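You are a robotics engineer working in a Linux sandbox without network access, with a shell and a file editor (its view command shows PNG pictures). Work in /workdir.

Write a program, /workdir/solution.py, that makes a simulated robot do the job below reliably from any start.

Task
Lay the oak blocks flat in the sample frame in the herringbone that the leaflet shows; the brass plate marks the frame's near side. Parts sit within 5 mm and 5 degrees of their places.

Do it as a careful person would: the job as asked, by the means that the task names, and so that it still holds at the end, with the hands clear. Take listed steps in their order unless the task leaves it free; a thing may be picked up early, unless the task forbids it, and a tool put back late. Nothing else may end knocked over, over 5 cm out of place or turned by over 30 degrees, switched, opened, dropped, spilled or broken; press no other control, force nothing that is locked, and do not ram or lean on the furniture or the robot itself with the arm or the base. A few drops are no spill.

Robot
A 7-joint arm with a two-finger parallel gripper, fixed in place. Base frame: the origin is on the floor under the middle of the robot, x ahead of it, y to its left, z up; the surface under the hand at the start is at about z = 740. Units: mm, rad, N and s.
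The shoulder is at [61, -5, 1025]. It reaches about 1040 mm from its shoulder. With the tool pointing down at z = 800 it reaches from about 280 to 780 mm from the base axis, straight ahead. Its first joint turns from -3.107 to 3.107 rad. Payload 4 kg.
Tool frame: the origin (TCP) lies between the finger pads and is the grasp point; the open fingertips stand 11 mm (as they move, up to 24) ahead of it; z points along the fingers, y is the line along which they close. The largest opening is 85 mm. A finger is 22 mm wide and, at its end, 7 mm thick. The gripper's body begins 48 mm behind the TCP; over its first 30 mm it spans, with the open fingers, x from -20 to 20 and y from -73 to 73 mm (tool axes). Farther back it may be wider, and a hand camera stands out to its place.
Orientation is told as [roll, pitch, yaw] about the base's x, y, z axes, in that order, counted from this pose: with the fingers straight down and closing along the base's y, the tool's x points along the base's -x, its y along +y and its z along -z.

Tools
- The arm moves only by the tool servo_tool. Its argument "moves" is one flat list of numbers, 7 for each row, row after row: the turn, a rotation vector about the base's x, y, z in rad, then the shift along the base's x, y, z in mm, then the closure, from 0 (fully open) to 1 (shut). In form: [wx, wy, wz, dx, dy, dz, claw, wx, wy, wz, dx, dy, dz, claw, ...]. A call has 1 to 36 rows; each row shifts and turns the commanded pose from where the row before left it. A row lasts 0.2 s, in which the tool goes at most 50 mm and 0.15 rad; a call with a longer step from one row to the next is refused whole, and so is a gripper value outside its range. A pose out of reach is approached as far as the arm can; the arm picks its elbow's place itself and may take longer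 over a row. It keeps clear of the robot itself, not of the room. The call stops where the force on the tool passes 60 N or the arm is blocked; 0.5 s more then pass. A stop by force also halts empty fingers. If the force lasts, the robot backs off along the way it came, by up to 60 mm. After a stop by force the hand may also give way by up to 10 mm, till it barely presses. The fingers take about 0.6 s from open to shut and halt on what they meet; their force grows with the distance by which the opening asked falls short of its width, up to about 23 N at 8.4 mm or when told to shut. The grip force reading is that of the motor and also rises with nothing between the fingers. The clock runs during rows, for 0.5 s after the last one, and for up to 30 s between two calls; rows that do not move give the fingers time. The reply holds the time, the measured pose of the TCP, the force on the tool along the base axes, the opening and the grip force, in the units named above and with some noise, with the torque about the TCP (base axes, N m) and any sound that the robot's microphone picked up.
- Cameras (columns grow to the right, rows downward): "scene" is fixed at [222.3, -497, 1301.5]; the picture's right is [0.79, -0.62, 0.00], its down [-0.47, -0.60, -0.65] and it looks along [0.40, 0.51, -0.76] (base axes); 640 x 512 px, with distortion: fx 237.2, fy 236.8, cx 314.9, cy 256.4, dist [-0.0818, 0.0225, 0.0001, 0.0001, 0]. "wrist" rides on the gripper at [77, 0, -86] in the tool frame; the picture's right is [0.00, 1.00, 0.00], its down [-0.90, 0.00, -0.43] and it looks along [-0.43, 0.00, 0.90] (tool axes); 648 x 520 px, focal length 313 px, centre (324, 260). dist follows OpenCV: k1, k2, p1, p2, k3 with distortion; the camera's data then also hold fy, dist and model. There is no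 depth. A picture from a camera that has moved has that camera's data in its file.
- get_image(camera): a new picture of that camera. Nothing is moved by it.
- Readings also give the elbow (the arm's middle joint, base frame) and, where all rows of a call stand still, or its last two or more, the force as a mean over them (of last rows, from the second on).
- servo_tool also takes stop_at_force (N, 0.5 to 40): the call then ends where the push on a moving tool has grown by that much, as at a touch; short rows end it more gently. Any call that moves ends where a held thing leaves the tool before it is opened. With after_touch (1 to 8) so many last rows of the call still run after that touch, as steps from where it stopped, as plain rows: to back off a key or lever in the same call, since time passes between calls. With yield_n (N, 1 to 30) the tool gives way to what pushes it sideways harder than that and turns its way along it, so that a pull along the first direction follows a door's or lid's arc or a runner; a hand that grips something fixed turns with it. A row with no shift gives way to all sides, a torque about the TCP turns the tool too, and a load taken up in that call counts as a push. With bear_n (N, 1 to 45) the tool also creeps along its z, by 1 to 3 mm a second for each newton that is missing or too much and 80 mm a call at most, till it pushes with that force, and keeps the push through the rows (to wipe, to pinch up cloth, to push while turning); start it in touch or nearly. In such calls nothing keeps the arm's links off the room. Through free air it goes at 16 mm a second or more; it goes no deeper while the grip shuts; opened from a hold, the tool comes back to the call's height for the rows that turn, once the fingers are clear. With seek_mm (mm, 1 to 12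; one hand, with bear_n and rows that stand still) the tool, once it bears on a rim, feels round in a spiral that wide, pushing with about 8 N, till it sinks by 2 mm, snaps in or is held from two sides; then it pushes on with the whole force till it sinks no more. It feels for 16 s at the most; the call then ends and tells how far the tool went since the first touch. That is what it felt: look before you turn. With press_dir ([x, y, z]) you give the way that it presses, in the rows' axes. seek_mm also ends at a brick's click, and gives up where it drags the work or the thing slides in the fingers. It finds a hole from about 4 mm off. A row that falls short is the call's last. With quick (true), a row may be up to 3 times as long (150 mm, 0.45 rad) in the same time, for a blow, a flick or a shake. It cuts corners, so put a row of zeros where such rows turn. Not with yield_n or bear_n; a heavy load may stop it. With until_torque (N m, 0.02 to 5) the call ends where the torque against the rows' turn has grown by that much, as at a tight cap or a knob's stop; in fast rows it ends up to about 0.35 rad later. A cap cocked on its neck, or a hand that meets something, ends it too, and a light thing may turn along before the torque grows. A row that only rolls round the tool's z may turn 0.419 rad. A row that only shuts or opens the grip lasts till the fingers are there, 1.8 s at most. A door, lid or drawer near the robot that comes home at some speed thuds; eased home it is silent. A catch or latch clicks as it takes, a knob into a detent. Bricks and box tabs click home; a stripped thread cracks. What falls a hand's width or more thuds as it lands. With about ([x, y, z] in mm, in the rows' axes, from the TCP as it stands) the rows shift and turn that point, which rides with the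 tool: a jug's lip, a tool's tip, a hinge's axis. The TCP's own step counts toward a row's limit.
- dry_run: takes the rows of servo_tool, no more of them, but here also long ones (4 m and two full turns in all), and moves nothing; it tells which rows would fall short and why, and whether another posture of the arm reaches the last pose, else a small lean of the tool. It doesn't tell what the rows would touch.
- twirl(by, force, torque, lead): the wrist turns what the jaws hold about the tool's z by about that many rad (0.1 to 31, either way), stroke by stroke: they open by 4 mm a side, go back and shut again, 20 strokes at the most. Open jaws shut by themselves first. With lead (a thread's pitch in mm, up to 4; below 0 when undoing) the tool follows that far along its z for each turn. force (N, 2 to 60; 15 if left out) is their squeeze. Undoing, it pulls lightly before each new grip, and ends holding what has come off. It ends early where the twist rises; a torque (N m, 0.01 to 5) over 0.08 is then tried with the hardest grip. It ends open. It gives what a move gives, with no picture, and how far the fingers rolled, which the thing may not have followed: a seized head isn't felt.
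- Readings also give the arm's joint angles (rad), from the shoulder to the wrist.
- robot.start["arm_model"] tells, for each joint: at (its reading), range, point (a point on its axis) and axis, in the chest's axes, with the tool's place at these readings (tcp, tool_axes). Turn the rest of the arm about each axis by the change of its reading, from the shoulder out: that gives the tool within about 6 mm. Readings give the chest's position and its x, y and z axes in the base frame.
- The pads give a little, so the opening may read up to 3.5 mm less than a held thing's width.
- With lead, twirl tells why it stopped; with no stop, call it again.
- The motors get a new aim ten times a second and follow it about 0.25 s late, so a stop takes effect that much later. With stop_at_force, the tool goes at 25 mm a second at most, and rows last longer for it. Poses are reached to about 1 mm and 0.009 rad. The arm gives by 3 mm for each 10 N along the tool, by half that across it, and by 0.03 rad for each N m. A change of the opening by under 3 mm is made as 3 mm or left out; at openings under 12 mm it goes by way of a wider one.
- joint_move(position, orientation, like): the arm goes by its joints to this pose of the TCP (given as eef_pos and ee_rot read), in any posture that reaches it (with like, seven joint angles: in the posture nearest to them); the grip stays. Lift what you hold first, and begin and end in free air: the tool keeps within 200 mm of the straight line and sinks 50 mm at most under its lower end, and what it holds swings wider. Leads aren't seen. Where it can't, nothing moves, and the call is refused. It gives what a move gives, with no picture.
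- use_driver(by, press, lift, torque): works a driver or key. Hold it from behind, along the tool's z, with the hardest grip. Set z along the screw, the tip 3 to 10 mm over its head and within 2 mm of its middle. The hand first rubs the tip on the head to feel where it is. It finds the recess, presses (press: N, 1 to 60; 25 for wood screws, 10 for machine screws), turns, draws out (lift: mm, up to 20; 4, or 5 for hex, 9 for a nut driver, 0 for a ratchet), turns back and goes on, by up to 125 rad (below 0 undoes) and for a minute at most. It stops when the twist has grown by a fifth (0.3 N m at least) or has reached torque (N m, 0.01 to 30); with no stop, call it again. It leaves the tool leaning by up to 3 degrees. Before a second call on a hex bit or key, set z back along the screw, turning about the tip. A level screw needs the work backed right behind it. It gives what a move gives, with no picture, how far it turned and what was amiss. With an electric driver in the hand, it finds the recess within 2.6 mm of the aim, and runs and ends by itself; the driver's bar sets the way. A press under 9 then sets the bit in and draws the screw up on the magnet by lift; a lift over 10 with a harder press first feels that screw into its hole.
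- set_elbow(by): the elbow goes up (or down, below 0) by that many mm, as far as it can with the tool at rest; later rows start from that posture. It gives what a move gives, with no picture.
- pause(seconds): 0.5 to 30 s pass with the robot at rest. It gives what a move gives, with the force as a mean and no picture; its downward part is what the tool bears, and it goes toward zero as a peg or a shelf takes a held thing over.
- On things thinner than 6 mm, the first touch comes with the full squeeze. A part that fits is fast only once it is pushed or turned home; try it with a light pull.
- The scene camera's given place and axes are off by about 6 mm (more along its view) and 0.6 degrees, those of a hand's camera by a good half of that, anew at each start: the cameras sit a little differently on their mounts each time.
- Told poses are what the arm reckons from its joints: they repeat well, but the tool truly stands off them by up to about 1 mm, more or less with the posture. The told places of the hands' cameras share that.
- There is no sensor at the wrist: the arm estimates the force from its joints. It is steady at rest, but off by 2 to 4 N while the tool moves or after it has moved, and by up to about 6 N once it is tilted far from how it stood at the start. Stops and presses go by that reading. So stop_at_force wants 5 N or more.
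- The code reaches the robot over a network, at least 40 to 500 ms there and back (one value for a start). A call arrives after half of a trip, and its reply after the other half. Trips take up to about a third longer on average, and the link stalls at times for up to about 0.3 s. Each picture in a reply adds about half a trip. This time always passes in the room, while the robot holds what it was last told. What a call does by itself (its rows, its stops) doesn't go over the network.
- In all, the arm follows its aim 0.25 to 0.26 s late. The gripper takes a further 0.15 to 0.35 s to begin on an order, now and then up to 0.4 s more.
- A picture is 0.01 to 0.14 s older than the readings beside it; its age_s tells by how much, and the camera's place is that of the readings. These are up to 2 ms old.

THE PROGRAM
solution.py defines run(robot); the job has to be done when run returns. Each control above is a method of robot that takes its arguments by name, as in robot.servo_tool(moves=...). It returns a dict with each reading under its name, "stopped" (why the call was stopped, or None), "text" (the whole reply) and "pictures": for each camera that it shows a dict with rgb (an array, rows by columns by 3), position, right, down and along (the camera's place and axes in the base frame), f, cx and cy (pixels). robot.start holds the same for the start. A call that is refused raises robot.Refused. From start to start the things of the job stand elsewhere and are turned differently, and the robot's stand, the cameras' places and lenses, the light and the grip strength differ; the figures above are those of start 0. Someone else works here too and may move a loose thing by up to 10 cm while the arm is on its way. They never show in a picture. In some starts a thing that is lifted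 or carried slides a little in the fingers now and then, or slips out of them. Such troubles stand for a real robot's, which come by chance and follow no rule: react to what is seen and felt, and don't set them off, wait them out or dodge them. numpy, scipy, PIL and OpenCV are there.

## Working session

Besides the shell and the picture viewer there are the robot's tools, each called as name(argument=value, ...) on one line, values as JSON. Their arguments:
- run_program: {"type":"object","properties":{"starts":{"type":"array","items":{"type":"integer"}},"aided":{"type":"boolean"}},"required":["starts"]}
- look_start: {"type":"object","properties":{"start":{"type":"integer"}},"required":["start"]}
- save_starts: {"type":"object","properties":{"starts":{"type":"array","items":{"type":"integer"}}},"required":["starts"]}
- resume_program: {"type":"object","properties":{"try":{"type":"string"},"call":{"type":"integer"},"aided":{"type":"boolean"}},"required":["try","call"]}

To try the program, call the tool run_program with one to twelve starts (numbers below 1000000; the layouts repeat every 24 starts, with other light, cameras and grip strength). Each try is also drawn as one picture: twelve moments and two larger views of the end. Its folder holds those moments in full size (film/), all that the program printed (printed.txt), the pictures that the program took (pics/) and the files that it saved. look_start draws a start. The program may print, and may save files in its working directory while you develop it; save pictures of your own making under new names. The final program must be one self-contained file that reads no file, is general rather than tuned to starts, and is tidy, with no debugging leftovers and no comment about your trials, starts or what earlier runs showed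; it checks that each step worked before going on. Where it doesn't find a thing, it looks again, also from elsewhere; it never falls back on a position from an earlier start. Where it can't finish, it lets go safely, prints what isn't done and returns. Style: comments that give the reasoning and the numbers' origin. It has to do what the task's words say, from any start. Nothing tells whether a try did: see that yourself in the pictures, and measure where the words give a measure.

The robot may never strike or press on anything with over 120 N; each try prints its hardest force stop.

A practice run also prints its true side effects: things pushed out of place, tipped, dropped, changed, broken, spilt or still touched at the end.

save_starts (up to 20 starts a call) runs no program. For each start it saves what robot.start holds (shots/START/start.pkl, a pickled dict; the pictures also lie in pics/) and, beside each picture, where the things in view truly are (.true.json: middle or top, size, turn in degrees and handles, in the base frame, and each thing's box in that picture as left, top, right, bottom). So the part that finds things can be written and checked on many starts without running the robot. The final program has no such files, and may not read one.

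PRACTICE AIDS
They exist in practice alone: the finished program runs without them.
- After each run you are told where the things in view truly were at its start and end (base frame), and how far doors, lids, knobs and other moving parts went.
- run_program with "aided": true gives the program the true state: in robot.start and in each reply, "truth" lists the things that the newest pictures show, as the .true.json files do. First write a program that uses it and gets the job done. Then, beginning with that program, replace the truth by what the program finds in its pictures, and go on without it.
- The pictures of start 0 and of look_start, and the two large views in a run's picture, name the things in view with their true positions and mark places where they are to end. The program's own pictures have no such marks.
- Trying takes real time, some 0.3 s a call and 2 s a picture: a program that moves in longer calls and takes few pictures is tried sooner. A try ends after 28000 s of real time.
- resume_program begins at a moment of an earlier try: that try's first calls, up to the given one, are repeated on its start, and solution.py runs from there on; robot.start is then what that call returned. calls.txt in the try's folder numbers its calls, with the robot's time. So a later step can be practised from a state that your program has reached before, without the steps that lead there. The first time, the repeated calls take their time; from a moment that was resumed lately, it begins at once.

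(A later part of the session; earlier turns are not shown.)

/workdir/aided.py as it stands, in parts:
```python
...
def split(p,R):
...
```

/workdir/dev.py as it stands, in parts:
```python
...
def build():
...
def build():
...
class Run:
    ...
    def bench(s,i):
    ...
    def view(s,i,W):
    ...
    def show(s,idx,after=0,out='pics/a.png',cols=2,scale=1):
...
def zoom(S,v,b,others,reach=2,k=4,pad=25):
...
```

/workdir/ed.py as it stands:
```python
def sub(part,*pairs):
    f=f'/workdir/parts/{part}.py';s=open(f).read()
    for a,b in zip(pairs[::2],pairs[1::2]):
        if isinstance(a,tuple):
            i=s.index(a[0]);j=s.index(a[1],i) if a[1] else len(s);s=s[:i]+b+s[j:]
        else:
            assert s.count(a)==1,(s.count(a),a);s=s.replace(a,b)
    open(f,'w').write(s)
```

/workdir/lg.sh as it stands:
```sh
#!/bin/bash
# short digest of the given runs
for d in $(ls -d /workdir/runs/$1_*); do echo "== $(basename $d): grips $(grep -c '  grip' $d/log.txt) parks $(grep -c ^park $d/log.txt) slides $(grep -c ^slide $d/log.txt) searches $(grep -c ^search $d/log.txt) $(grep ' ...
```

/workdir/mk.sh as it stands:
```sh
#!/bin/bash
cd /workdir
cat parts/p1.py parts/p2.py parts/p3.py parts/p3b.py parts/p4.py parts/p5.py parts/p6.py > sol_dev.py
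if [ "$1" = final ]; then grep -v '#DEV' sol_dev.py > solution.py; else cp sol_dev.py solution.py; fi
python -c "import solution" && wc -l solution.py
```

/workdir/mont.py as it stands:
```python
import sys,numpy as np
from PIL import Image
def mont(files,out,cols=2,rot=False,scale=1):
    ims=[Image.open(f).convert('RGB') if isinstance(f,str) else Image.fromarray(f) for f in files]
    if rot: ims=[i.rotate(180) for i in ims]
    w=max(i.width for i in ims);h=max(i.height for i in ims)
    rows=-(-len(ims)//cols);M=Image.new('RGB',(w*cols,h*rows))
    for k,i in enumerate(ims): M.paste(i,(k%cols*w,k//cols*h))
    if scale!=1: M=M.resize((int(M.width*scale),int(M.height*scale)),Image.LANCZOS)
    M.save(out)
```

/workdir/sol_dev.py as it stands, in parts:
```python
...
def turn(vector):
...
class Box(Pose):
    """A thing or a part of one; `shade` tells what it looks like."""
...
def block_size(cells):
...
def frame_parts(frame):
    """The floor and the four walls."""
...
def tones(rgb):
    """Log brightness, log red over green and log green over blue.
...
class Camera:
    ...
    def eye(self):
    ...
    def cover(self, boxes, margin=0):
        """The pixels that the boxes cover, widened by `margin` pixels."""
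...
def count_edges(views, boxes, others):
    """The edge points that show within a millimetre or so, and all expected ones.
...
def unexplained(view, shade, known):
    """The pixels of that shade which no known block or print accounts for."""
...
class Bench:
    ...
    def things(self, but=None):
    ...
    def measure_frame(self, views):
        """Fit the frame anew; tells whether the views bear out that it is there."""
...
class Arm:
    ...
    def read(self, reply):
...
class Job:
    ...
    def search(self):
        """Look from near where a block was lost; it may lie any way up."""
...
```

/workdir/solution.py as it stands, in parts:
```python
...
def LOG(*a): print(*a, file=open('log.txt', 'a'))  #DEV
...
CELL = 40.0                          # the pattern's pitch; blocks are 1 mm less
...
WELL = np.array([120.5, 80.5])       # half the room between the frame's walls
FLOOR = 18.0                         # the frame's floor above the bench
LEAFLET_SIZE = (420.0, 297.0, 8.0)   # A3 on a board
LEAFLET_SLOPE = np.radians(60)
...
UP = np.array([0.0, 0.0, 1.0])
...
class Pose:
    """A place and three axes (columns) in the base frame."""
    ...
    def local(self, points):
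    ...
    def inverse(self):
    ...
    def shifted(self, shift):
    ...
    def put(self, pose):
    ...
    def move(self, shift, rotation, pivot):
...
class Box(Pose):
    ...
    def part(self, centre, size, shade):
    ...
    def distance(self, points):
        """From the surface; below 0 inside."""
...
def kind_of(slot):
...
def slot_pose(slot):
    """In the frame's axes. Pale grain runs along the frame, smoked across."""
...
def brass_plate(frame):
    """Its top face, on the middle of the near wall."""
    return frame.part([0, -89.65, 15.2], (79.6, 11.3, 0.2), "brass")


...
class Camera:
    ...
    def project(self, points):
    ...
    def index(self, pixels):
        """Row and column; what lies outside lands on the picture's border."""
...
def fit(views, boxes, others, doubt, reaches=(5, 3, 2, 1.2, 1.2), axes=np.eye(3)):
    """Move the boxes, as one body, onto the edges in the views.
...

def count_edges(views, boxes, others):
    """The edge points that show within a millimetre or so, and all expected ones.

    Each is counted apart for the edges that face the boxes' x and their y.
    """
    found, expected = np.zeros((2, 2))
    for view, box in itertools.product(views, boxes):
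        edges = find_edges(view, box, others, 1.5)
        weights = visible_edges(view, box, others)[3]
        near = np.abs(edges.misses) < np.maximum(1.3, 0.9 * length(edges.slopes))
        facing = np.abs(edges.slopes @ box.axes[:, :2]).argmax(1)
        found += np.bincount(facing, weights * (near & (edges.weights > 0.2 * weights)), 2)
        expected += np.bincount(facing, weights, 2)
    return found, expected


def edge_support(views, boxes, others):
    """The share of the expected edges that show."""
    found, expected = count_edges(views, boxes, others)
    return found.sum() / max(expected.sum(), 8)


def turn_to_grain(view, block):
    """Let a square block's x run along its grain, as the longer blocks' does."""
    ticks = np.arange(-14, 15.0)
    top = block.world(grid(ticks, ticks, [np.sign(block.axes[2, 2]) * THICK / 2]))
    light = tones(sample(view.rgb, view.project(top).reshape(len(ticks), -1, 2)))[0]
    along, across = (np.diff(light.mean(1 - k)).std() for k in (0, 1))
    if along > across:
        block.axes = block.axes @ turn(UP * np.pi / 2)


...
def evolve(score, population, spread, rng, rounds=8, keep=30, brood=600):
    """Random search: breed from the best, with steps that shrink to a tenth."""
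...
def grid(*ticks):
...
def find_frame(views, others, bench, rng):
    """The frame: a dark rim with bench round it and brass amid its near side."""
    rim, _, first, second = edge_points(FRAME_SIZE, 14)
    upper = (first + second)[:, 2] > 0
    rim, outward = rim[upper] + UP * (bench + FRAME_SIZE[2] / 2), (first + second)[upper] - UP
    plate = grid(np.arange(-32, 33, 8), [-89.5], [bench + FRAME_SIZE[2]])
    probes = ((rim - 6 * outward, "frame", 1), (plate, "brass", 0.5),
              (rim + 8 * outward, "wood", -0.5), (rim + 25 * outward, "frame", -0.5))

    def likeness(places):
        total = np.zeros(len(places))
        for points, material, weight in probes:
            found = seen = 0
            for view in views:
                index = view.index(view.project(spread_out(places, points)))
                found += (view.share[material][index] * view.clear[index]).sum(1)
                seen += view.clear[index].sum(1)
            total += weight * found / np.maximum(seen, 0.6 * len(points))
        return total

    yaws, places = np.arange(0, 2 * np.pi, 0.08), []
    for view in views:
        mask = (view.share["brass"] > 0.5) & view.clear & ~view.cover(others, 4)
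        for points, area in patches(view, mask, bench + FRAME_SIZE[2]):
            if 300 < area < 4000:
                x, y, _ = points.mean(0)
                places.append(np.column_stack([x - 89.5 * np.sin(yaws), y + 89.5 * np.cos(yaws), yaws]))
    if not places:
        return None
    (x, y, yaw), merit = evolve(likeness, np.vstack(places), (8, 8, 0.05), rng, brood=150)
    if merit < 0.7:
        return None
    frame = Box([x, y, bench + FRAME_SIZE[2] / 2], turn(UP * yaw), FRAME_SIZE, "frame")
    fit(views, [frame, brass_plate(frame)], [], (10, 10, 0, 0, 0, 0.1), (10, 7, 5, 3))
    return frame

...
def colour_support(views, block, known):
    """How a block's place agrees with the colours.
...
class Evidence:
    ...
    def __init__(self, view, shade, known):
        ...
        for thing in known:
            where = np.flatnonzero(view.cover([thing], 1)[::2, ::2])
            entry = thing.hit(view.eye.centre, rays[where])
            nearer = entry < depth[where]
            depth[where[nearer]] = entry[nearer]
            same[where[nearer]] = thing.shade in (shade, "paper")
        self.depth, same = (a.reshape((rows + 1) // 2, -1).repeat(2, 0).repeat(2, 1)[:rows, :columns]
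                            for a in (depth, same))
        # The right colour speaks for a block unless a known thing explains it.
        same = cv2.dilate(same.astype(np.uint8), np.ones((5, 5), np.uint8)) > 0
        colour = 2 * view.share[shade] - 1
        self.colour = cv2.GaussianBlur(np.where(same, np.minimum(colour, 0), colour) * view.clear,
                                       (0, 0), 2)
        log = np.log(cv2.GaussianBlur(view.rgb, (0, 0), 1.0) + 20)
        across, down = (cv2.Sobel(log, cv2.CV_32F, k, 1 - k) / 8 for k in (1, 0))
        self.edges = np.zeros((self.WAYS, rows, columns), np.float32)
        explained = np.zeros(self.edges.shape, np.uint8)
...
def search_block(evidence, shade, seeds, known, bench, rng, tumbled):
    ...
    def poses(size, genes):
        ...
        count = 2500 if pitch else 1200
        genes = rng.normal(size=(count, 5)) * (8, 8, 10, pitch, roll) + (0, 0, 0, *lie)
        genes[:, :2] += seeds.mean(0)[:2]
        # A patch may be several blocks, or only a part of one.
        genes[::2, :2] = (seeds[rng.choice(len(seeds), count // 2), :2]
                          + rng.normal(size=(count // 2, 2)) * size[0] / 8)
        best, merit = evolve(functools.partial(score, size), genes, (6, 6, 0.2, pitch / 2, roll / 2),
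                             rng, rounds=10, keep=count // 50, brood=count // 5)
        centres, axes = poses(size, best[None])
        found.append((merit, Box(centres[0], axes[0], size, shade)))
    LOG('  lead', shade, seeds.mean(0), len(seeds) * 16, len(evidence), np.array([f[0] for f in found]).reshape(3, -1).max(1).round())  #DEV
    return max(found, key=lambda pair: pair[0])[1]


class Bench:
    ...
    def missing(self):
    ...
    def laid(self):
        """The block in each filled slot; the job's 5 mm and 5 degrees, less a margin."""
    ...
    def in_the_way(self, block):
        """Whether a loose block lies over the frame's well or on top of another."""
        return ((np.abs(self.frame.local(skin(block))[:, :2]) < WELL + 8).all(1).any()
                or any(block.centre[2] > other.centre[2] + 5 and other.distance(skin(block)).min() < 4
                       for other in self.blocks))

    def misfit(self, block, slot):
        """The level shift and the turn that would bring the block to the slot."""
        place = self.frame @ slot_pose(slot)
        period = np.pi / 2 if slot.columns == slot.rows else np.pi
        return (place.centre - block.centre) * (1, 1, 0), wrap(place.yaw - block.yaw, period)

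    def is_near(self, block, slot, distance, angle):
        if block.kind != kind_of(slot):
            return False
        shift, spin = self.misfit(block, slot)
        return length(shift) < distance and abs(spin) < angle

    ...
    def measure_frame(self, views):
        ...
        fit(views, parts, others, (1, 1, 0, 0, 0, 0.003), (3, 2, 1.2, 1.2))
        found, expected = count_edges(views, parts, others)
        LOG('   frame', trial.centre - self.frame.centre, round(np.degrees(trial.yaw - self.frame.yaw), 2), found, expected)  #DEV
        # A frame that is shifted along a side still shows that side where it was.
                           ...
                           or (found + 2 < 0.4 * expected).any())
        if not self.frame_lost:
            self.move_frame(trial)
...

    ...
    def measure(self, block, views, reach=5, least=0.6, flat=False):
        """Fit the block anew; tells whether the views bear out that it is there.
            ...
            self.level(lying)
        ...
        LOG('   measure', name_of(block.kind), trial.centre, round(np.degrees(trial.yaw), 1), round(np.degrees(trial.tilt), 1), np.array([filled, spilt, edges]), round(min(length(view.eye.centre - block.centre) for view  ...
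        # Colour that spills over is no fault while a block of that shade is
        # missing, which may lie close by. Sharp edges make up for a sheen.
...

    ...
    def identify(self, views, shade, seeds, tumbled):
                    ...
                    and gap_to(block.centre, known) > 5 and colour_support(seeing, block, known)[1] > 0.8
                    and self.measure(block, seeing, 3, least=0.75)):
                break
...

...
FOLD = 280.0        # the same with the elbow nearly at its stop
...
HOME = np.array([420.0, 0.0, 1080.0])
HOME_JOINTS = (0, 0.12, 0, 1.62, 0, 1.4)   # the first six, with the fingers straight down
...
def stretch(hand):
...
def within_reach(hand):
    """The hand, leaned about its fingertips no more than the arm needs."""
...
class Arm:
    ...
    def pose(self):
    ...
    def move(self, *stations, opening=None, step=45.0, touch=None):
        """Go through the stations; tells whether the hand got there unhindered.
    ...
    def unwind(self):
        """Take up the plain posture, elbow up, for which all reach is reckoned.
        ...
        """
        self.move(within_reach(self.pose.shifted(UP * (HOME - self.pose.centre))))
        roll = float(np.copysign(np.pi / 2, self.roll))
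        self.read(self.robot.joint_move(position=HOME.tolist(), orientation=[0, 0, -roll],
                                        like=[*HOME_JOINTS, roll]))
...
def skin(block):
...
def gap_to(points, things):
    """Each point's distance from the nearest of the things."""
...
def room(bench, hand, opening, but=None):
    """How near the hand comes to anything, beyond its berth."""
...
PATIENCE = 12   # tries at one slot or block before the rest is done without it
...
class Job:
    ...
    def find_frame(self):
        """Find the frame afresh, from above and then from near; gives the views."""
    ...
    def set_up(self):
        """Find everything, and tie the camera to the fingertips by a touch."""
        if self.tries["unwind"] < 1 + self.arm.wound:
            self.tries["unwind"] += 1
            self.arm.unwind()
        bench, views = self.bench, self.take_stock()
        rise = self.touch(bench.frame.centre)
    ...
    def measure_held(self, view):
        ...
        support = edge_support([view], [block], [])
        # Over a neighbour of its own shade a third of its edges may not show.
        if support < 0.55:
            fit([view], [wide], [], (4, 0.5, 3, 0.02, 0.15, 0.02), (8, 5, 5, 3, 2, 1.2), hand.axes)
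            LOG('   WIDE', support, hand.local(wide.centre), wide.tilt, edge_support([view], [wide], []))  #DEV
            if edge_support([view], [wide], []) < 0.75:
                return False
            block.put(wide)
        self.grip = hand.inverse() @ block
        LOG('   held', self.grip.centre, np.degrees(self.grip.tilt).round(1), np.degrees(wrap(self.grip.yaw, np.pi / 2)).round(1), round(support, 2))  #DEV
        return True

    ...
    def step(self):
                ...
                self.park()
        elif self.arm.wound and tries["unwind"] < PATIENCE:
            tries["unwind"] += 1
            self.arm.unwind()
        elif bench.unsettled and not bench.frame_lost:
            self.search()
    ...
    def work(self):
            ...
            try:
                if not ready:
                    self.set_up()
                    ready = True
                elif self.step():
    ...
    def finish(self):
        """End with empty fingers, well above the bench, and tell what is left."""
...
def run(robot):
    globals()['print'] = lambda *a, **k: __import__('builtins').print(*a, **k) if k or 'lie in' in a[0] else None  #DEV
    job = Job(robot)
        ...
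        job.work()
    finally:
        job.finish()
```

```bash
cd /workdir && cat > t.py <<'EOF'
import glob,re,numpy as np
for f in sorted(glob.glob('runs/032_*/log.txt')):
    last='';n=0
    for l in open(f):
        if l[0]!=' ': last=l[:45].strip()
        m=re.search(r'mv (\S+) \d+ (\[[^]]*\]).* q \[([^]]*)\]',l)
        if m:
            n+=1;q=np.array(m[3].split(),float)
            if n>1 and (abs(q[0])>1.4 or abs(q[2])>1.2 or abs(q[6])>2.9): print(f[5:18],m[1],m[2],q,last)
EOF
python t.py | head -30; grep -E "^(search|stock|MISHAP|park|take|ease)|WIDE|forget" runs/032_start1038/log.txt | cut -c1-150 | tail -42
```

```text
032_start1025 11.3 [ 458.   -39.1 1080. ] [ 2.71 -0.22  2.79  1.52  0.07  1.42 -3.06] 
032_start1057 11.8 [ 459.3  -23.7 1079.4] [ 2.88 -0.21  2.96  1.51  0.04  1.42 -3.06] 
032_start1087 12.2 [ 458.7  -19.3 1078.4] [ 2.92 -0.21  3.    1.52  0.03  1.42 -3.06] 
stock Counter({('pale', (119.0, 39.0, 20.0)): 3, ('smoked', (79.0, 39.0, 20.0)): 2, ('smoked', (39.0, 39.0, 20.0)): 2, ('smoked', (119.0, 39.0, 20.0))
take short smoked block [ 658.16 -335.7   751.31] cost 7 tilt 0.0
take square smoked block [ 521.68 -413.15  751.31] cost 9 tilt 0.0
take long pale block [658.59 245.32 751.31] cost 0 tilt 0.0
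take long smoked block [ 689.29 -149.35  751.31] cost 3 tilt 0.0
   forget long smoked block [656.85 -82.23 807.71]
MISHAP a long smoked block has slipped out of the fingers
search Counter({('smoked', (119.0, 39.0, 20.0)): 1}) [array([237.45, 194.7 , 760.  ]), array([656.85, -82.23, 761.31])]
take long smoked block [ 682.47 -137.44  751.31] cost 1 tilt 0.0
take long smoked block [454.26 249.51 751.31] cost 3 tilt 0.0
   forget long smoked block [468.87 113.71 798.5 ]
MISHAP a long smoked block has slipped out of the fingers
search Counter({('smoked', (119.0, 39.0, 20.0)): 1}) [array([468.87, 113.71, 761.31])]
take long smoked block [466.8  162.21 751.31] cost 3 tilt 0.0
take long pale block [ 510.18 -222.98  751.31] cost 4 tilt 0.0
take short smoked block [798.26 388.18 751.31] cost 221 tilt 0.45
park [669.45 281.16 771.57]
take short smoked block [680.2  280.99 751.31] cost 3 tilt 0.0
take long pale block [580.14 356.55 751.31] cost 3 tilt 0.0
take square smoked block [ 818.54 -217.16  751.31] cost 189 tilt 0.25
park [ 654.1  -160.23  770.28]
take square smoked block [ 660.34 -159.82  751.31] cost 1 tilt 0.0
   WIDE 0.5120192307692307 [ -1.35  -0.42 -16.03] 0.18988206552294762 0.689655172413793
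MISHAP the block does not show clearly in the fingers
   WIDE 0.5360576923076922 [ -0.49  -0.53 -16.93] 0.10878324529194959 0.6666666666666666
MISHAP the block does not show clearly in the fingers
take short pale block [ 716.76 -254.    751.31] cost 9 tilt 0.0
take square pale block [433.62 444.22 751.31] cost 9 tilt 0.0
   forget long smoked block [640.15 -57.33 769.31]
search Counter({('smoked', (119.0, 39.0, 20.0)): 1}) [array([640.15, -57.33, 761.31])]
   forget long smoked block [640.05 -57.78 769.31]
search Counter({('smoked', (119.0, 39.0, 20.0)): 1}) [array([640.05, -57.78, 761.31])]
   forget long smoked block [640.02 -57.57 769.31]
search Counter({('smoked', (119.0, 39.0, 20.0)): 1}) [array([640.02, -57.57, 761.31])]
   forget long smoked block [640.04 -57.66 769.31]
search Counter({('smoked', (119.0, 39.0, 20.0)): 1}) [array([640.04, -57.66, 761.31])]
   forget long smoked block [639.82 -57.59 769.31]
search Counter({('smoked', (119.0, 39.0, 20.0)): 1}) [array([639.82, -57.59, 761.31])]
   forget long smoked block [640.21 -57.66 769.31]
search Counter({('smoked', (119.0, 39.0, 20.0)): 1}) [array([640.21, -57.66, 761.31])]
   forget long smoked block [640.03 -57.64 769.31]
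search Counter({('smoked', (119.0, 39.0, 20.0)): 1}) [array([640.03, -57.64, 761.31])]
```

```bash
cd /workdir && f=runs/032_start1038/log.txt; n=$(grep -n "^setup" $f | cut -d: -f1); sed -n "$((n-7)),${n}p" $f | sed -E 's/\] \[[^]]*\] F/] F/; s/ q \[[^]]*\]//' | cut -c1-170; grep -v "mv " $f | grep -A26 -m1 "^confirm" | grep -v "  end"| cut -c1-150; grep -B3 WIDE $f | grep -E "look|frame"; for d in runs/032_*/ runs/021_*/; do grep -A22 "^confirm" $d/log.txt | grep measure | tail -11 | sed -E 's/.* ([0-9.]+) *\] [0-9]+$/\1/' | sort -n | head -3 | tr '\n' ' '; echo -n "| "; done
```

```text
      mv 61.7 32 [623.27  44.94 796.31] err [ 0.17  0.71 -0.69] F [0.9, 0.5, -0.1] w 0.0 
      mv 64.9 31 [623.97  44.94 783.31] err [ 0.87  0.71 31.31] F [0.7, 0.5, 1.1] w 0.0 stopped in row 13: the force on the tool chan
      mv 66.0 2 [624.07  45.04 783.31] err [0.18 0.17 3.  ] F [0.5, 1.0, 5.6] w 0.0 
      mv 67.3 3 [623.47  44.84 794.71] err [-0.49 -0.17 -3.6 ] F [0.5, -0.7, -0.1] w 0.0 
      mv 68.8 2 [622.67  45.04 820.11] err [-0.67  0.25  0.4 ] F [0.7, -0.8, 0.5] w 70.0 
      look 9 cpu 20
   frame [ 0.05 -0.72  0.  ] -0.06 [ 5.9 77.3] [ 5.9 81. ]
setup 741.312105477074 [-3.21 -0.39 -0.06] [623.16  44.11 755.81] -92.24562713892553 [917.49  50.01 871.6 ] Counter()
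confirm
      look 74 cpu 56
      look 75 cpu 56
      look 76 cpu 57
   frame [0.26 0.09 0.  ] 0.06 [199.8 347. ] [199.8 347.3]
   measure short smoked block [667.9  143.17 769.31] 177.9 0.0 [0.97 0.   0.98] 220
   measure square smoked block [686.55 103.78 769.31] 178.0 0.0 [0.97 0.   0.9 ] 209
   measure long pale block [683.29  23.64 769.31] 87.7 0.0 [1.   0.   0.97] 205
   measure long smoked block [640.22 -57.23 769.31] -2.1 0.0 [0.97 0.09 0.97] 209
   forget long smoked block [640.15 -57.33 769.31]
   measure long smoked block [601.18 -15.01 769.31] -2.7 0.0 [0.99 0.25 0.93] 202
   measure long pale block [645.07  62.97 769.31] -92.2 0.0 [0.99 0.   0.94] 206
   measure short smoked block [583.25  25.04 769.31] 178.2 0.0 [0.99 0.   0.97] 207
   measure long pale block [606.61 104.28 769.31] 88.5 0.0 [0.99 0.   0.99] 203
   measure square smoked block [565.7   65.97 769.31] 176.8 0.0 [0.98 0.   0.84] 207
   measure short pale block [567.2  125.54 769.31] 88.6 0.0 [1.   0.01 0.98] 207
   measure square pale block [559.71 -53.92 769.31] 87.1 0.0 [0.82 0.   0.84] 213
      look 62 cpu 53
   frame [ 0.58 -0.41  0.  ] 0.11 [ 0.9 48.9] [ 0.9 49.2]
      look 63 cpu 53
   frame [ 0.09 -0.24  0.  ] -0.0 [ 9.9 50.2] [ 9.9 50.2]
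0.82 0.89 0.91 | 0.83 0.9 0.91 | 0.88 0.89 0.93 | 0.84 0.9 0.92 | 0.89 0.9 0.92 | 0.85 0.9 0.91 | 0.88 0.89 0.92 | 0.88 0.88 0.93 | 0.89 0.9 0.92 | 0.85 0.86 0.95 | 0.88 0.93 0.95 | 0.8 0.88 0.92 | 0.87 0.9 0.93 | 0.82 0.87 0.89 | 0.93 0.93 0.94 | 0.91 0.93 0.93 | 0.8 0.88 0.89 | 0.87 0.91 0.92 | 0.82 0.86 0.9 | 0.88 0.91 0.93 | 0.89 0.9 0.9 | 0.9 0.93 0.95 | 0.91 0.91 0.92 | 0.87 0.87 0.87 | 
```

```bash
cd /workdir && cat > t.py <<'EOF'
from dev import *
S=build();R=Run(S,'032_start1038')
ims=[]
W=R.bench(76)
for i in (74,76):
    v=R.view(i,W);im=(255*(v.rgb/255).clip(0,1)**.8).astype('u1');im[S.unexplained(v,'smoked',W.things())]=(255,0,0);ims.append(im[:440])
for i in (62,63):
    W=R.bench(i);v=R.view(i,W);b=max(W.blocks,key=lambda b:b.centre[2]);z=zoom(S,v,b,[],k=3,pad=22)[:440,:648]
    ims.append(np.pad(z,((0,440-z.shape[0]),(0,648-z.shape[1]),(0,0))))
mont(ims,'pics/a.png',2)
EOF
python t.py; grep -E "grip|held|WIDE" runs/032_start1038/log.txt | tail -9
```

```text
   held [ -0.98  -0.2  -20.08] 16.3 -0.7 1.0
   grip [  0.04  -0.34 -26.69] 0.0 -0.5
   WIDE 0.5120192307692307 [ -1.35  -0.42 -16.03] 0.18988206552294762 0.689655172413793
   WIDE 0.5360576923076922 [ -0.49  -0.53 -16.93] 0.10878324529194959 0.6666666666666666
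   held [  0.08  -0.5  -26.95] 0.0 -0.4 0.56
   grip [  0.37  -0.54 -25.57] 0.0 -0.3
   held [  0.22  -0.55 -25.11] 0.0 -0.3 0.98
   grip [  0.51  -0.56 -25.99] 0.0 0.2
   held [  0.4   -0.4  -25.84] 0.0 0.1 1.0
```

View /workdir/pics/a.png

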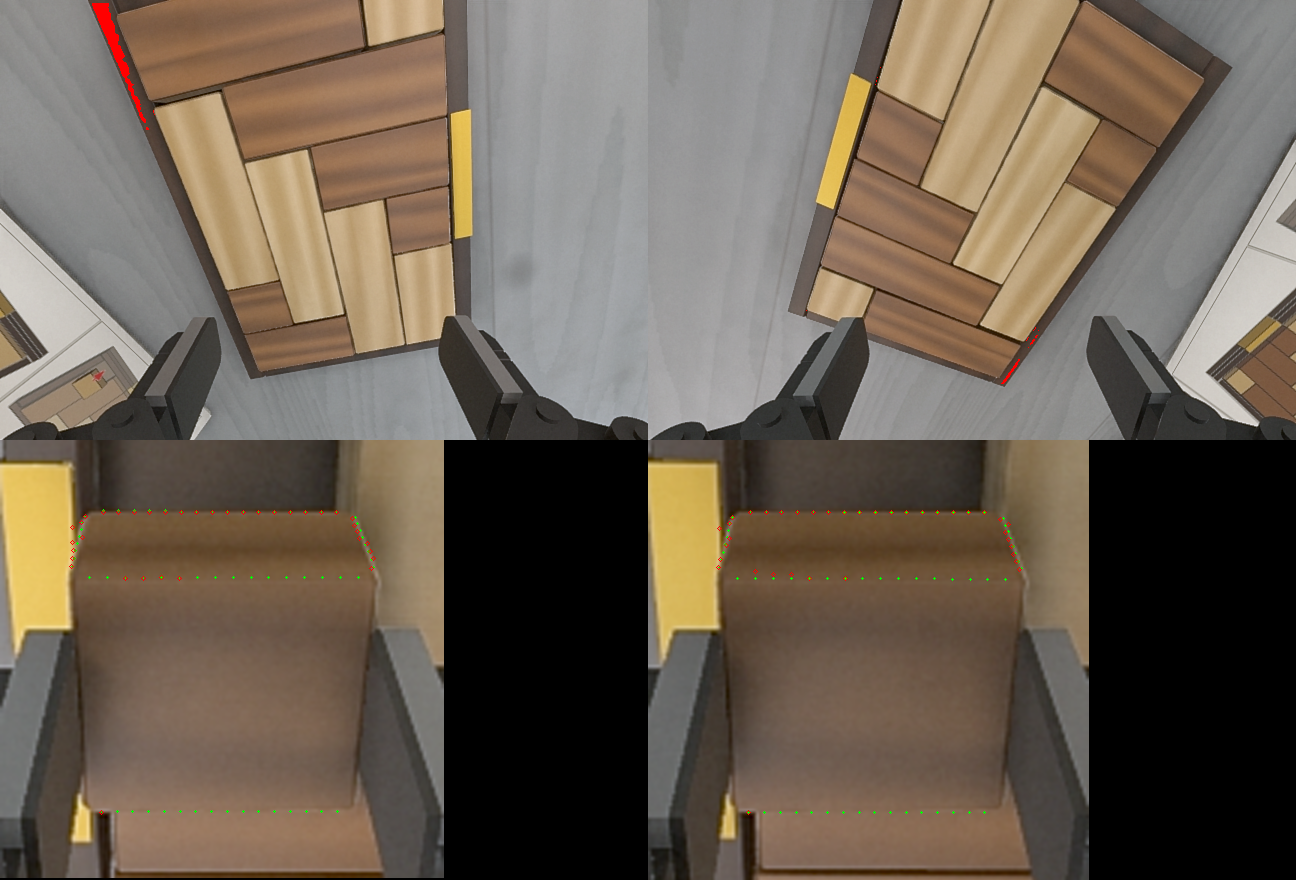

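```bash
cd /workdir && cat > t.py <<'EOF'
from dev import *
from multiprocessing import Pool
S=build();S.LOG=lambda *a:None
def one(name):
    R=Run(S,name[5:]);fl=[];rim=[];rf=[];rs=[]
    for i in range(9,len(R.D),2):
        W=R.bench(i);v=R.view(i,W);parts=S.frame_parts(W.frame)
        if np.linalg.norm(v.eye.centre-W.frame.centre)>330 or not W.measure_frame([v]): continue
        free=v.clear&~v.cover(W.blocks,4);red=S.tones(cv2.GaussianBlur(v.rgb,(0,0),1))[1]
        w=v.cover(parts[1:])&free;f=v.cover(parts[:1])&free&~w
        if f.sum()>2000: fl.append((v.share['smoked'][f]>.5).mean());rf.append(np.percentile(red[f],90))
        if w.sum()>1000: rim.append((v.share['smoked'][w]>.5).mean())
        m=v.cover([b for b in W.blocks if b.shade=='smoked'])&v.clear&~v.cover([b for b in W.blocks if b.shade=='pale'],2)
        if m.sum()>2000: rs.append(np.median(red[m]))
    return name[5:],np.array([max(fl),max(rim),np.median(rf),np.median(rs)])
with Pool(6) as p: out=p.map(one,sorted(glob.glob('runs/01[67]_*')+glob.glob('runs/021_*')+glob.glob('runs/032_*')))
for n,a in sorted(out,key=lambda o:-max(o[1][:2]))[:12]: print(n,a)
A=np.array([o[1] for o in out]);print(A.min(0),np.median(A,0),A.max(0))
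EOF
python t.py
```

```text
multiprocessing.pool.RemoteTraceback: 
"""
Traceback (most recent call last):
  File "/workdir/t.py", line 15, in one
    return name[5:],np.array([max(fl),max(rim),np.median(rf),np.median(rs)])
                              ~~~^^^^
ValueError: max() iterable argument is empty
"""

The above exception was the direct cause of the following exception:

Traceback (most recent call last):
  File "/workdir/t.py", line 16, in <module>
    with Pool(6) as p: out=p.map(one,sorted(glob.glob('runs/01[67]_*')+glob.glob('runs/021_*')+glob.glob('runs/032_*')))
                           ~~~~~^^^^^^^^^^^^^^^^^^^^^^^^^^^^^^^^^^^^^^^^^^^^^^^^^^^^^^^^^^^^^^^^^^^^^^^^^^^^^^^^^^^^^^^^
ValueError: max() iterable argument is empty
```

```bash
cd /workdir && sed -i 's/    return name\[5:\],np.array(\[max(fl),max(rim),np.median(rf),np.median(rs)\])/    if not (fl and rim and rs): print("empty",name,len(R.D),len(R.F),len(fl),len(rim));return None\n    return name[5:],np.array([max(fl),max(rim),np.median(rf),np.median(rs)])/; s/^for n,a in sorted/out=[o for o in out if o]\nfor n,a in sorted/' t.py && python t.py 2>&1 | tail -36
```

```text
empty runs/017_start20 246 246 0 0
032_start1038 [1.   0.28 0.22 0.32]
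016_start9 [0.27 0.08 0.19 0.31]
032_start1047 [0.25 0.04 0.19 0.32]
032_start1053 [0.19 0.08 0.2  0.31]
021_start30 [0.02 0.1  0.2  0.32]
016_start7 [0.02 0.09 0.19 0.3 ]
032_start1011 [0.03 0.09 0.19 0.3 ]
021_start29 [0.   0.08 0.19 0.31]
017_start15 [0.   0.08 0.2  0.32]
021_start35 [0.07 0.02 0.19 0.31]
032_start1080 [0.   0.07 0.2  0.31]
021_start25 [0.   0.07 0.19 0.32]
[0.   0.   0.18 0.3 ] [0.   0.04 0.19 0.31] [1.   0.28 0.22 0.34]
```

```bash
cd /workdir && cat > t.py <<'EOF'
from dev import *
from multiprocessing import Pool
import re
S=build();S.LOG=lambda *a:None
def one(name):
    R=Run(S,name[5:]);L=open(name+'/log.txt').read().split('\n');out=[]
    for a,b,c in zip(L,L[1:],L[2:]):
        if a.startswith('      look') and b.startswith('   measure') and 'forget' not in c:
            i=int(a.split()[1])
            if i+1>=len(R.D): continue
            W=R.bench(i+1);v=R.view(i,W);m=re.search(r'\[([^]]*)\] (\S+) (\S+)',b);p=np.array(m[1].split(),float)
            if float(m[3])>0: continue
            n=b.split();x=S.Box(p,S.turn(S.UP*np.radians(float(m[2]))),S.block_size({'square':1,'short':2,'long':3}[n[1]]),n[2])
            oth=[t for t in W.things() if np.linalg.norm(t.centre-p)>8 and (t.centre[2]<790 or t.shade=='paper')]
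            f,e=S.count_edges([v],[x],oth);out.append((((f+2)/np.maximum(e,1)).min(),name[5:],i,n[1],n[2],f,e,round(p[2])))
    return out
with Pool(6) as p: out=sum(p.map(one,sorted(glob.glob('runs/021_*')+glob.glob('runs/032_*'))),[])
print(len(out))
for o in sorted(out,key=lambda o:o[0])[:8]: print(*o)
EOF
python t.py 2>&1 | tail
```

```text
883
0.5312499999999998 021_start25 42 short smoked [11.6 80. ] [25.6 80. ] 768
0.5833333333333329 021_start29 29 long pale [17.6 65. ] [33.6 65. ] 749
0.6467391304347824 021_start25 29 long smoked [21.8 81. ] [36.8 96. ] 768
0.6634615384615384 021_start24 49 long pale [25.6 59. ] [41.6 59. ] 750
0.7282608695652174 032_start1053 40 long pale [24.8 96. ] [36.8 96. ] 768
0.7395833333333331 032_start1080 27 long smoked [ 5.1 73. ] [ 9.6 73. ] 750
0.7475961538461537 021_start24 38 long pale [29.1 96. ] [41.6 96. ] 768
0.75 021_start25 13 short smoked [20.8 52. ] [20.8 72. ] 768
```

```bash
cd /workdir && cat > t.py <<'EOF'
from ed import sub
sub('p2',
('def count_edges(','    found, expected = np.zeros((2, 2))'),
'''def edge_support(views, boxes, others):
    """The share of the expected edges that show within a millimetre or so."""
''',
('    return found, expected\n','def turn_to_grain'),
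'''    # A box that is shifted along a side still shows that side where it was. So the
    # share is held near that of the edges facing its x or its y, whichever is less.
    return min(found.sum() / max(expected.sum(), 8), *(1.4 * (found + 2) / np.maximum(expected, 1)))


''')
sub('p3b',
('        found, expected = count_edges(views, parts, others)\n','        if not self.frame_lost:'),
'''        LOG('   frame', trial.centre - self.frame.centre, round(np.degrees(trial.yaw - self.frame.yaw), 2), round(edge_support(views, parts, others), 2))  #DEV
        self.frame_lost = edge_support(views, parts, others) < 0.55
''',
("        # Colour that spills over is no fault","            return False\n        block.put(trial)"),
'''        # Colour that spills over tells of a longer block. It is no fault while one of
        # that shade is missing, which may lie close by, nor round a laid block, where
        # light from the wood tints the frame. Sharp edges make up for a sheen.
        absent = sum(count for (shade, _), count in self.missing.items() if shade == block.shade)
        most = 0.35 if absent > (block not in self.blocks) else 0.08
        spills = spilt > most and block not in self.laid.values()
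        if edges < least or filled + 2 * edges < 2.15 or spills:
''')
sub('p4',
'''        self.move(within_reach(self.pose.shifted(UP * (HOME - self.pose.centre))))
''',
'''        rise = HOME[2] - self.pose.centre[2]
        if rise > 120:
            self.move(within_reach(self.pose.shifted(UP * rise)))
''')
sub('p6',
("        # Over a neighbour of its own shade a third","        self.grip = hand.inverse() @ block\n"),
'''        if support < 0.55:
            fit([view], [wide], [], (4, 0.5, 3, 0.02, 0.15, 0.02), (8, 5, 5, 3, 2, 1.2), hand.axes)
            LOG('   WIDE', support, hand.local(wide.centre), wide.tilt, edge_support([view], [wide], []))  #DEV
            if edge_support([view], [wide], []) > max(0.75, support + 0.35):
                block.put(wide)
            # Over a neighbour of its own shade half of its edges may not show.
            elif support < 0.4:
                return False
''')
EOF
python t.py && ./mk.sh final && awk 'length>100{print FILENAME": "FNR": "length": "$0}' solution.py; python -m pyflakes solution.py 2>&1 | head; grep -n -i -E "start [0-9]|trial[s]|earlier|runs|debug|LOG|JOB" solution.py | grep -v -i "log(\|log\b\|job" | head
```

```text
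1930 solution.py
solution.py: 642: 104:                 places.append(np.column_stack([x - 89.5 * np.sin(yaws), y + 89.5 * np.cos(yaws), yaws]))
solution.py: 720: 101:         self.depth, same = (a.reshape((rows + 1) // 2, -1).repeat(2, 0).repeat(2, 1)[:rows, :columns]
solution.py: 810: 101:         best, merit = evolve(functools.partial(score, size), genes, (6, 6, 0.2, pitch / 2, roll / 2),
solution.py: 850: 102:                 or any(block.centre[2] > other.centre[2] + 5 and other.distance(skin(block)).min() < 4
solution.py: 955: 101:         seeing = [view for view in views if view.clear[view.index(view.project(seeds))].mean() > 0.8]
solution.py: 962: 105:             block = Box(np.zeros(3), np.eye(3), kind_of(slot)[1], shade).at(self.frame @ slot_pose(slot))
solution.py: 963: 102:             if (slot.shade == shade and block.kind in self.missing and block.distance(seeds).min() < 5
solution.py: 964: 105:                     and gap_to(block.centre, known) > 5 and colour_support(seeing, block, known)[1] > 0.8
solution.py: 1124: 102:         self.reading = Pose(reply["eef_pos"], Rotation.from_euler("xyz", reply["ee_rot"]).as_matrix())
solution.py: 1298: 104:             total += 100 * max(0, 5 - room(bench, hand, CELL, held)) + 20 * max(0, FOLD - stretch(hand))
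solution.py: 1566: 103:         frame = find_frame(views, [bench.leaflet] if bench.leaflet else [], bench.rig.bench, bench.rng)
solution.py: 1737: 101:         fit([view], [block], [], (0.2, 0.2, 1.5, 0.005, 0.03, 0.005), (3, 3, 2, 1.2, 1.2), hand.axes)
solution.py: 1872: 108:         elif bench.frame_lost or (bench.missing and tries["stock", len(laid)] < 2 and tries["survey"] < 12):
python3.13: No module named pyflakes
175:    """In the frame's axes. Pale grain runs along the frame, smoked across."""
607:    mask = cv2.morphologyEx(mask.astype(np.uint8), cv2.MORPH_OPEN, np.ones((5, 5), np.uint8))
668:    mask = cv2.morphologyEx((votes > 0).reshape(len(xs), -1).astype(np.uint8),
```

```bash
cd /workdir && cat > t.py <<'EOF'
from ed import sub
sub('p1',
'''    return frame.part([0, -89.65, 15.2], (79.6, 11.3, 0.2), "brass")''',
'''    return frame.part([0, -PLATE_OUT, 15.2], (79.6, 11.3, 0.2), "brass")''',
'''LEAFLET_SIZE =''','''PLATE_OUT = 89.65                    # from the frame's middle to the brass plate's
LEAFLET_SIZE =''')
sub('p3',
'grid(np.arange(-32, 33, 8), [-89.5],','grid(np.arange(-32, 33, 8), [-PLATE_OUT],',
'''    yaws, places = np.arange(0, 2 * np.pi, 0.08), []
''','''    yaws, places = np.arange(0, 2 * np.pi, 0.08), []
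    round_plate = np.column_stack([-PLATE_OUT * np.sin(yaws), PLATE_OUT * np.cos(yaws), yaws])
''',
('            if 300 < area < 4000:','    if not places:'),
'''            # The plate has 900 mm2; it may be partly hidden, or show its side too.
            if 300 < area < 4000:
                places.append(points.mean(0) * (1, 1, 0) + round_plate)
''',
('        self.depth, same = (a.reshape','        # The right colour'),
'''        self.depth, same = (
            coarse.reshape((rows + 1) // 2, -1).repeat(2, 0).repeat(2, 1)[:rows, :columns]
            for coarse in (depth, same))
''',
('        best, merit = evolve(functools.partial(score, size)','        centres, axes = poses(size, best'),
'''        best, merit = evolve(functools.partial(score, size), genes,
                             (6, 6, 0.2, pitch / 2, roll / 2), rng,
                             rounds=10, keep=count // 50, brood=count // 5)
''')
sub('p3b',
('        return ((np.abs(self.frame.local(skin(block))','    def misfit'),
'''        points = skin(block)
        lower = [other for other in self.blocks if other.centre[2] < block.centre[2] - 5]
        return ((np.abs(self.frame.local(points)[:, :2]) < WELL + 8).all(1).any()
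                or any(other.distance(points).min() < 4 for other in lower))

''',
'''        seeing = [view for view in views if view.clear[view.index(view.project(seeds))].mean() > 0.8]
''','''        seeing = [view for view in views
                  if view.clear[view.index(view.project(seeds))].mean() > 0.8]
''',
('            block = Box(np.zeros(3), np.eye(3), kind_of(slot)[1]','                    and self.measure(block, seeing, 3'),
'''            place = self.frame @ slot_pose(slot)
            block = Box(place.centre, place.axes, kind_of(slot)[1], shade)
            if (slot.shade == shade and block.kind in self.missing
                    and block.distance(seeds).min() < 5 and gap_to(block.centre, known) > 5
                    and colour_support(seeing, block, known)[1] > 0.8
''')
sub('p4',
'''        self.reading = Pose(reply["eef_pos"], Rotation.from_euler("xyz", reply["ee_rot"]).as_matrix())
''','''        axes = Rotation.from_euler("xyz", reply["ee_rot"]).as_matrix()
        self.reading = Pose(reply["eef_pos"], axes)
''',
('        self.read(self.robot.joint_move(',None),
'''        for _ in range(2):
            try:
                self.read(self.robot.joint_move(position=HOME.tolist(), orientation=[0, 0, -roll],
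                                                like=[*HOME_JOINTS, roll]))
                break
            except self.robot.Refused:
                self.move(Pose(HOME, turn(-UP * roll)))


''')
sub('p5',
'''            total += 100 * max(0, 5 - room(bench, hand, CELL, held)) + 20 * max(0, FOLD - stretch(hand))
''','''            total += 100 * max(0, 5 - room(bench, hand, CELL, held))
            total += 20 * max(0, FOLD - stretch(hand))
''')
sub('p6',
'''        frame = find_frame(views, [bench.leaflet] if bench.leaflet else [], bench.rig.bench, bench.rng)
''','''        prints = [bench.leaflet] if bench.leaflet else []
        frame = find_frame(views, prints, bench.rig.bench, bench.rng)
''',
'''        fit([view], [block], [], (0.2, 0.2, 1.5, 0.005, 0.03, 0.005), (3, 3, 2, 1.2, 1.2), hand.axes)
''','''        doubt = (0.2, 0.2, 1.5, 0.005, 0.03, 0.005)
        fit([view], [block], [], doubt, (3, 3, 2, 1.2, 1.2), hand.axes)
''',
'''        if self.tries["unwind"] < 1 + self.arm.wound:
            self.tries["unwind"] += 1
            self.arm.unwind()
''','',
'''        elif self.arm.wound and tries["unwind"] < PATIENCE:
            tries["unwind"] += 1
            self.arm.unwind()
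''','',
'''        elif bench.frame_lost or (bench.missing and tries["stock", len(laid)] < 2 and tries["survey"] < 12):
''','''        elif bench.frame_lost or (bench.missing and tries["stock", len(laid)] < 2
                                  and tries["survey"] < PATIENCE):
''',
'''            try:
                if not ready:
''','''            try:
                if not ready or (self.arm.wound and not self.held):
                    self.arm.unwind()
                if not ready:
''',
'''    finally:
        job.finish()''','''    except Exception as fault:  # whatever it is, the hand has to let go and get clear
        print(f"Giving up: {fault!r}.")
    job.finish()''',
"if k or 'lie in' in a[0]","if k or 'lie in' in a[0] or 'Giving' in a[0]")
EOF
python t.py && ./mk.sh final && awk 'length>100{print FNR": "length}' solution.py; tail -12 solution.py; ./mk.sh && cat harness.py >> solution.py
```

```text
1945 solution.py
                print(f"Not done: the {name_of(kind_of(slot))} of step {slot.step} "
                      f"at column {slot.column + 1}, row {slot.row + 1}.")
        print(f"{len(laid)} of {len(PATTERN)} blocks lie in their places.")


def run(robot):
    job = Job(robot)
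    try:
        job.work()
    except Exception as fault:  # whatever it is, the hand has to let go and get clear
        print(f"Giving up: {fault!r}.")
    job.finish()
1981 solution.py
```

run_program(starts=[1038,1071,1045,1093], aided=true)

```text
start 1038: the program ran to its end; ended at 799 s after 392 calls; force stops 0; side effects: none; picture: runs/033_start1038/film.png
truly, at the start (base frame, mm): sample frame middle [622.0, 44.0, 755.0], turned -92.0 degrees; short smoked oak block middle [658.0, -335.0, 750.0], turned -175.0 degrees; square smoked oak block middle [522.0, -413.0, 750.0], turned -26.0 degrees; long pale oak block middle [579.0, 356.0, 750.0], turned -175.0 degrees; long smoked oak block middle [453.0, 249.0, 750.0], turned -110.0 degrees; long pale oak block middle [510.0, -223.0, 750.0], turned 21.0 degrees; long smoked oak block middle [689.0, -149.0, 750.0], turned 21.0 degrees; long pale oak block middle [657.0, 245.0, 750.0], turned 24.0 degrees; short smoked oak block middle [796.0, 388.0, 750.0], turned 172.0 degrees; short pale oak block middle [716.0, -254.0, 750.0], turned -94.0 degrees; square smoked oak block middle [817.0, -217.0, 750.0], turned -89.0 degrees; square pale oak block middle [433.0, 444.0, 750.0], turned 41.0 degrees
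truly, at the end (base frame, mm): sample frame middle [622.0, 44.0, 755.0], turned -92.0 degrees; short smoked oak block middle [667.0, 143.0, 768.0], turned 178.0 degrees; square smoked oak block middle [685.0, 103.0, 768.0], turned -2.0 degrees; long pale oak block middle [606.0, 105.0, 768.0], turned -92.0 degrees; long smoked oak block middle [601.0, -15.0, 768.0], turned 178.0 degrees; long pale oak block middle [644.0, 64.0, 768.0], turned 88.0 degrees; long smoked oak block middle [639.0, -56.0, 768.0], turned -2.0 degrees; long pale oak block middle [682.0, 24.0, 768.0], turned 88.0 degrees; short smoked oak block middle [583.0, 25.0, 768.0], turned 178.0 degrees; short pale oak block middle [567.0, 126.0, 768.0], turned -92.0 degrees; square smoked oak block middle [564.0, 65.0, 768.0], turned -1.0 degrees; square pale oak block middle [559.0, -53.0, 768.0], turned 88.0 degrees; leaflet middle [935.0, 54.0, 873.0], turned -76.0 degrees
11 of 11 blocks lie in their places.

start 1071: the program ran to its end; ended at 775 s after 356 calls; force stops 0; side effects: none; picture: runs/033_start1071/film.png
truly, at the start (base frame, mm): sample frame middle [559.0, 50.0, 755.0], turned -90.0 degrees; short smoked oak block middle [576.0, -388.0, 750.0], turned 53.0 degrees; square smoked oak block middle [463.0, -254.0, 750.0], turned 119.0 degrees; long pale oak block middle [673.0, 403.0, 750.0], turned -81.0 degrees; long smoked oak block middle [701.0, 273.0, 750.0], turned 149.0 degrees; long pale oak block middle [721.0, -186.0, 750.0], turned -37.0 degrees; long smoked oak block middle [493.0, -163.0, 750.0], turned -22.0 degrees; long pale oak block middle [334.0, 386.0, 750.0], turned -142.0 degrees; short smoked oak block middle [507.0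, 420.0, 750.0], turned 73.0 degrees; short pale oak block middle [726.0, -67.0, 750.0], turned -115.0 degrees; square smoked oak block middle [362.0, -48.0, 750.0], turned 9.0 degrees; square pale oak block middle [383.0, 187.0, 750.0], turned -59.0 degrees
truly, at the end (base frame, mm): sample frame middle [560.0, 50.0, 755.0], turned -90.0 degrees; short smoked oak block middle [521.0, 29.0, 768.0], turned 0.0 degrees; square smoked oak block middle [500.0, 69.0, 768.0], turned 0.0 degrees; long pale oak block middle [541.0, 109.0, 768.0], turned -90.0 degrees; long smoked oak block middle [540.0, -10.0, 768.0], turned 180.0 degrees; long pale oak block middle [621.0, 31.0, 768.0], turned 90.0 degrees; long smoked oak block middle [581.0, -50.0, 768.0], turned 0.0 degrees; long pale oak block middle [581.0, 71.0, 768.0], turned 90.0 degrees; short smoked oak block middle [601.0, 150.0, 768.0], turned -180.0 degrees; short pale oak block middle [501.0, 129.0, 768.0], turned -90.0 degrees; square smoked oak block middle [621.0, 111.0, 768.0], turned 0.0 degrees; square pale oak block middle [501.0, -50.0, 768.0], turned -90.0 degrees; leaflet middle [893.0, 105.0, 873.0], turned -94.0 degrees
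11 of 11 blocks lie in their places.

start 1045: the program ran to its end; ended at 753 s after 364 calls; force stops 0; side effects: none; picture: runs/033_start1045/film.png
truly, at the start (base frame, mm): sample frame middle [495.0, 28.0, 755.0], turned 13.0 degrees; short smoked oak block middle [758.0, -196.0, 750.0], turned 94.0 degrees; square smoked oak block middle [510.0, -211.0, 750.0], turned 40.0 degrees; long pale oak block middle [501.0, 430.0, 750.0], turned 84.0 degrees; long smoked oak block middle [577.0, 266.0, 750.0], turned 55.0 degrees; long pale oak block middle [481.0, -361.0, 750.0], turned 19.0 degrees; long smoked oak block middle [525.0, -137.0, 750.0], turned 0.0 degrees; long pale oak block middle [644.0, 471.0, 750.0], turned 40.0 degrees; short smoked oak block middle [729.0, 177.0, 750.0], turned 107.0 degrees; short pale oak block middle [596.0, -226.0, 750.0], turned -92.0 degrees; square smoked oak block middle [725.0, -65.0, 750.0], turned -112.0 degrees; square pale oak block middle [704.0, 282.0, 750.0], turned -61.0 degrees
truly, at the end (base frame, mm): sample frame middle [495.0, 28.0, 755.0], turned 13.0 degrees; short smoked oak block middle [524.0, -6.0, 768.0], turned -77.0 degrees; square smoked oak block middle [422.0, 74.0, 768.0], turned 103.0 degrees; long pale oak block middle [470.0, 45.0, 768.0], turned -167.0 degrees; long smoked oak block middle [558.0, 24.0, 768.0], turned -77.0 degrees; long pale oak block middle [500.0, 92.0, 768.0], turned 13.0 degrees; long smoked oak block middle [589.0, 71.0, 768.0], turned -77.0 degrees; long pale oak block middle [441.0, -3.0, 768.0], turned 13.0 degrees; short smoked oak block middle [388.0, 46.0, 768.0], turned 103.0 degrees; short pale oak block middle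 [430.0, -47.0, 768.0], turned 13.0 degrees; square smoked oak block middle [490.0, -33.0, 768.0], turned -77.0 degrees; square pale oak block middle [605.0, -7.0, 768.0], turned -167.0 degrees; leaflet middle [903.0, 81.0, 873.0], turned -92.0 degrees
11 of 11 blocks lie in their places.

start 1093: the program ran to its end; ended at 576 s after 311 calls; force stops 0; side effects: none; picture: runs/033_start1093/film.png
truly, at the start (base frame, mm): sample frame middle [495.0, 28.0, 755.0], turned 13.0 degrees; short smoked oak block middle [758.0, -196.0, 750.0], turned 94.0 degrees; square smoked oak block middle [510.0, -211.0, 750.0], turned 40.0 degrees; long pale oak block middle [501.0, 430.0, 750.0], turned 84.0 degrees; long smoked oak block middle [577.0, 266.0, 750.0], turned 55.0 degrees; long pale oak block middle [481.0, -361.0, 750.0], turned 19.0 degrees; long smoked oak block middle [525.0, -137.0, 750.0], turned 0.0 degrees; long pale oak block middle [644.0, 471.0, 750.0], turned 40.0 degrees; short smoked oak block middle [729.0, 177.0, 750.0], turned 107.0 degrees; short pale oak block middle [596.0, -226.0, 750.0], turned -92.0 degrees; square smoked oak block middle [725.0, -65.0, 750.0], turned -112.0 degrees; square pale oak block middle [704.0, 282.0, 750.0], turned -61.0 degrees
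truly, at the end (base frame, mm): sample frame middle [495.0, 28.0, 755.0], turned 13.0 degrees; short smoked oak block middle [523.0, -4.0, 768.0], turned 102.0 degrees; square smoked oak block middle [422.0, 74.0, 768.0], turned 103.0 degrees; long pale oak block middle [471.0, 45.0, 768.0], turned -167.0 degrees; long smoked oak block middle [558.0, 23.0, 768.0], turned 102.0 degrees; long pale oak block middle [499.0, 92.0, 768.0], turned 13.0 degrees; long smoked oak block middle [588.0, 71.0, 768.0], turned -77.0 degrees; long pale oak block middle [441.0, -3.0, 768.0], turned 13.0 degrees; short smoked oak block middle [388.0, 46.0, 768.0], turned 103.0 degrees; short pale oak block middle [431.0, -47.0, 768.0], turned 14.0 degrees; square smoked oak block middle [489.0, -33.0, 768.0], turned -78.0 degrees; square pale oak block middle [605.0, -7.0, 768.0], turned -167.0 degrees; leaflet middle [903.0, 81.0, 873.0], turned -92.0 degrees
11 of 11 blocks lie in their places.
```

```bash
cd /workdir && ./lg.sh 033; grep -c "^ease" runs/033_*/log.txt
```

```text
== 033_start1038: grips 20 parks 4 slides 0 searches 9       look 116 cpu 96
 5 DROPPED; 1 does not show where it should be; 3 has slipped out of the fingers; 1 the frame does not show where it was;
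== 033_start1045: grips 18 parks 1 slides 0 searches 10       look 110 cpu 109
 5 DROPPED; 2 does not show where it should be; 2 has slipped out of the fingers; 1 the frame does not show where it was;
== 033_start1071: grips 17 parks 1 slides 0 searches 8       look 104 cpu 83
 5 DROPPED; 3 has slipped out of the fingers; 1 the frame does not show where it was;
== 033_start1093: grips 15 parks 1 slides 0 searches 5       look 90 cpu 69
 5 DROPPED; 1 the frame does not show where it was;
runs/033_start1038/log.txt:1
runs/033_start1045/log.txt:0
runs/033_start1071/log.txt:2
runs/033_start1093/log.txt:1
```

```bash
cd /workdir && ./mk.sh final && grep -c -E "DEV|LOG\(|RECORD|truth|open\(|pickle" solution.py; md5sum solution.py
```

```text
1945 solution.py
0
12da2b0b751e3c91853de67f677cfcd5  solution.py
```

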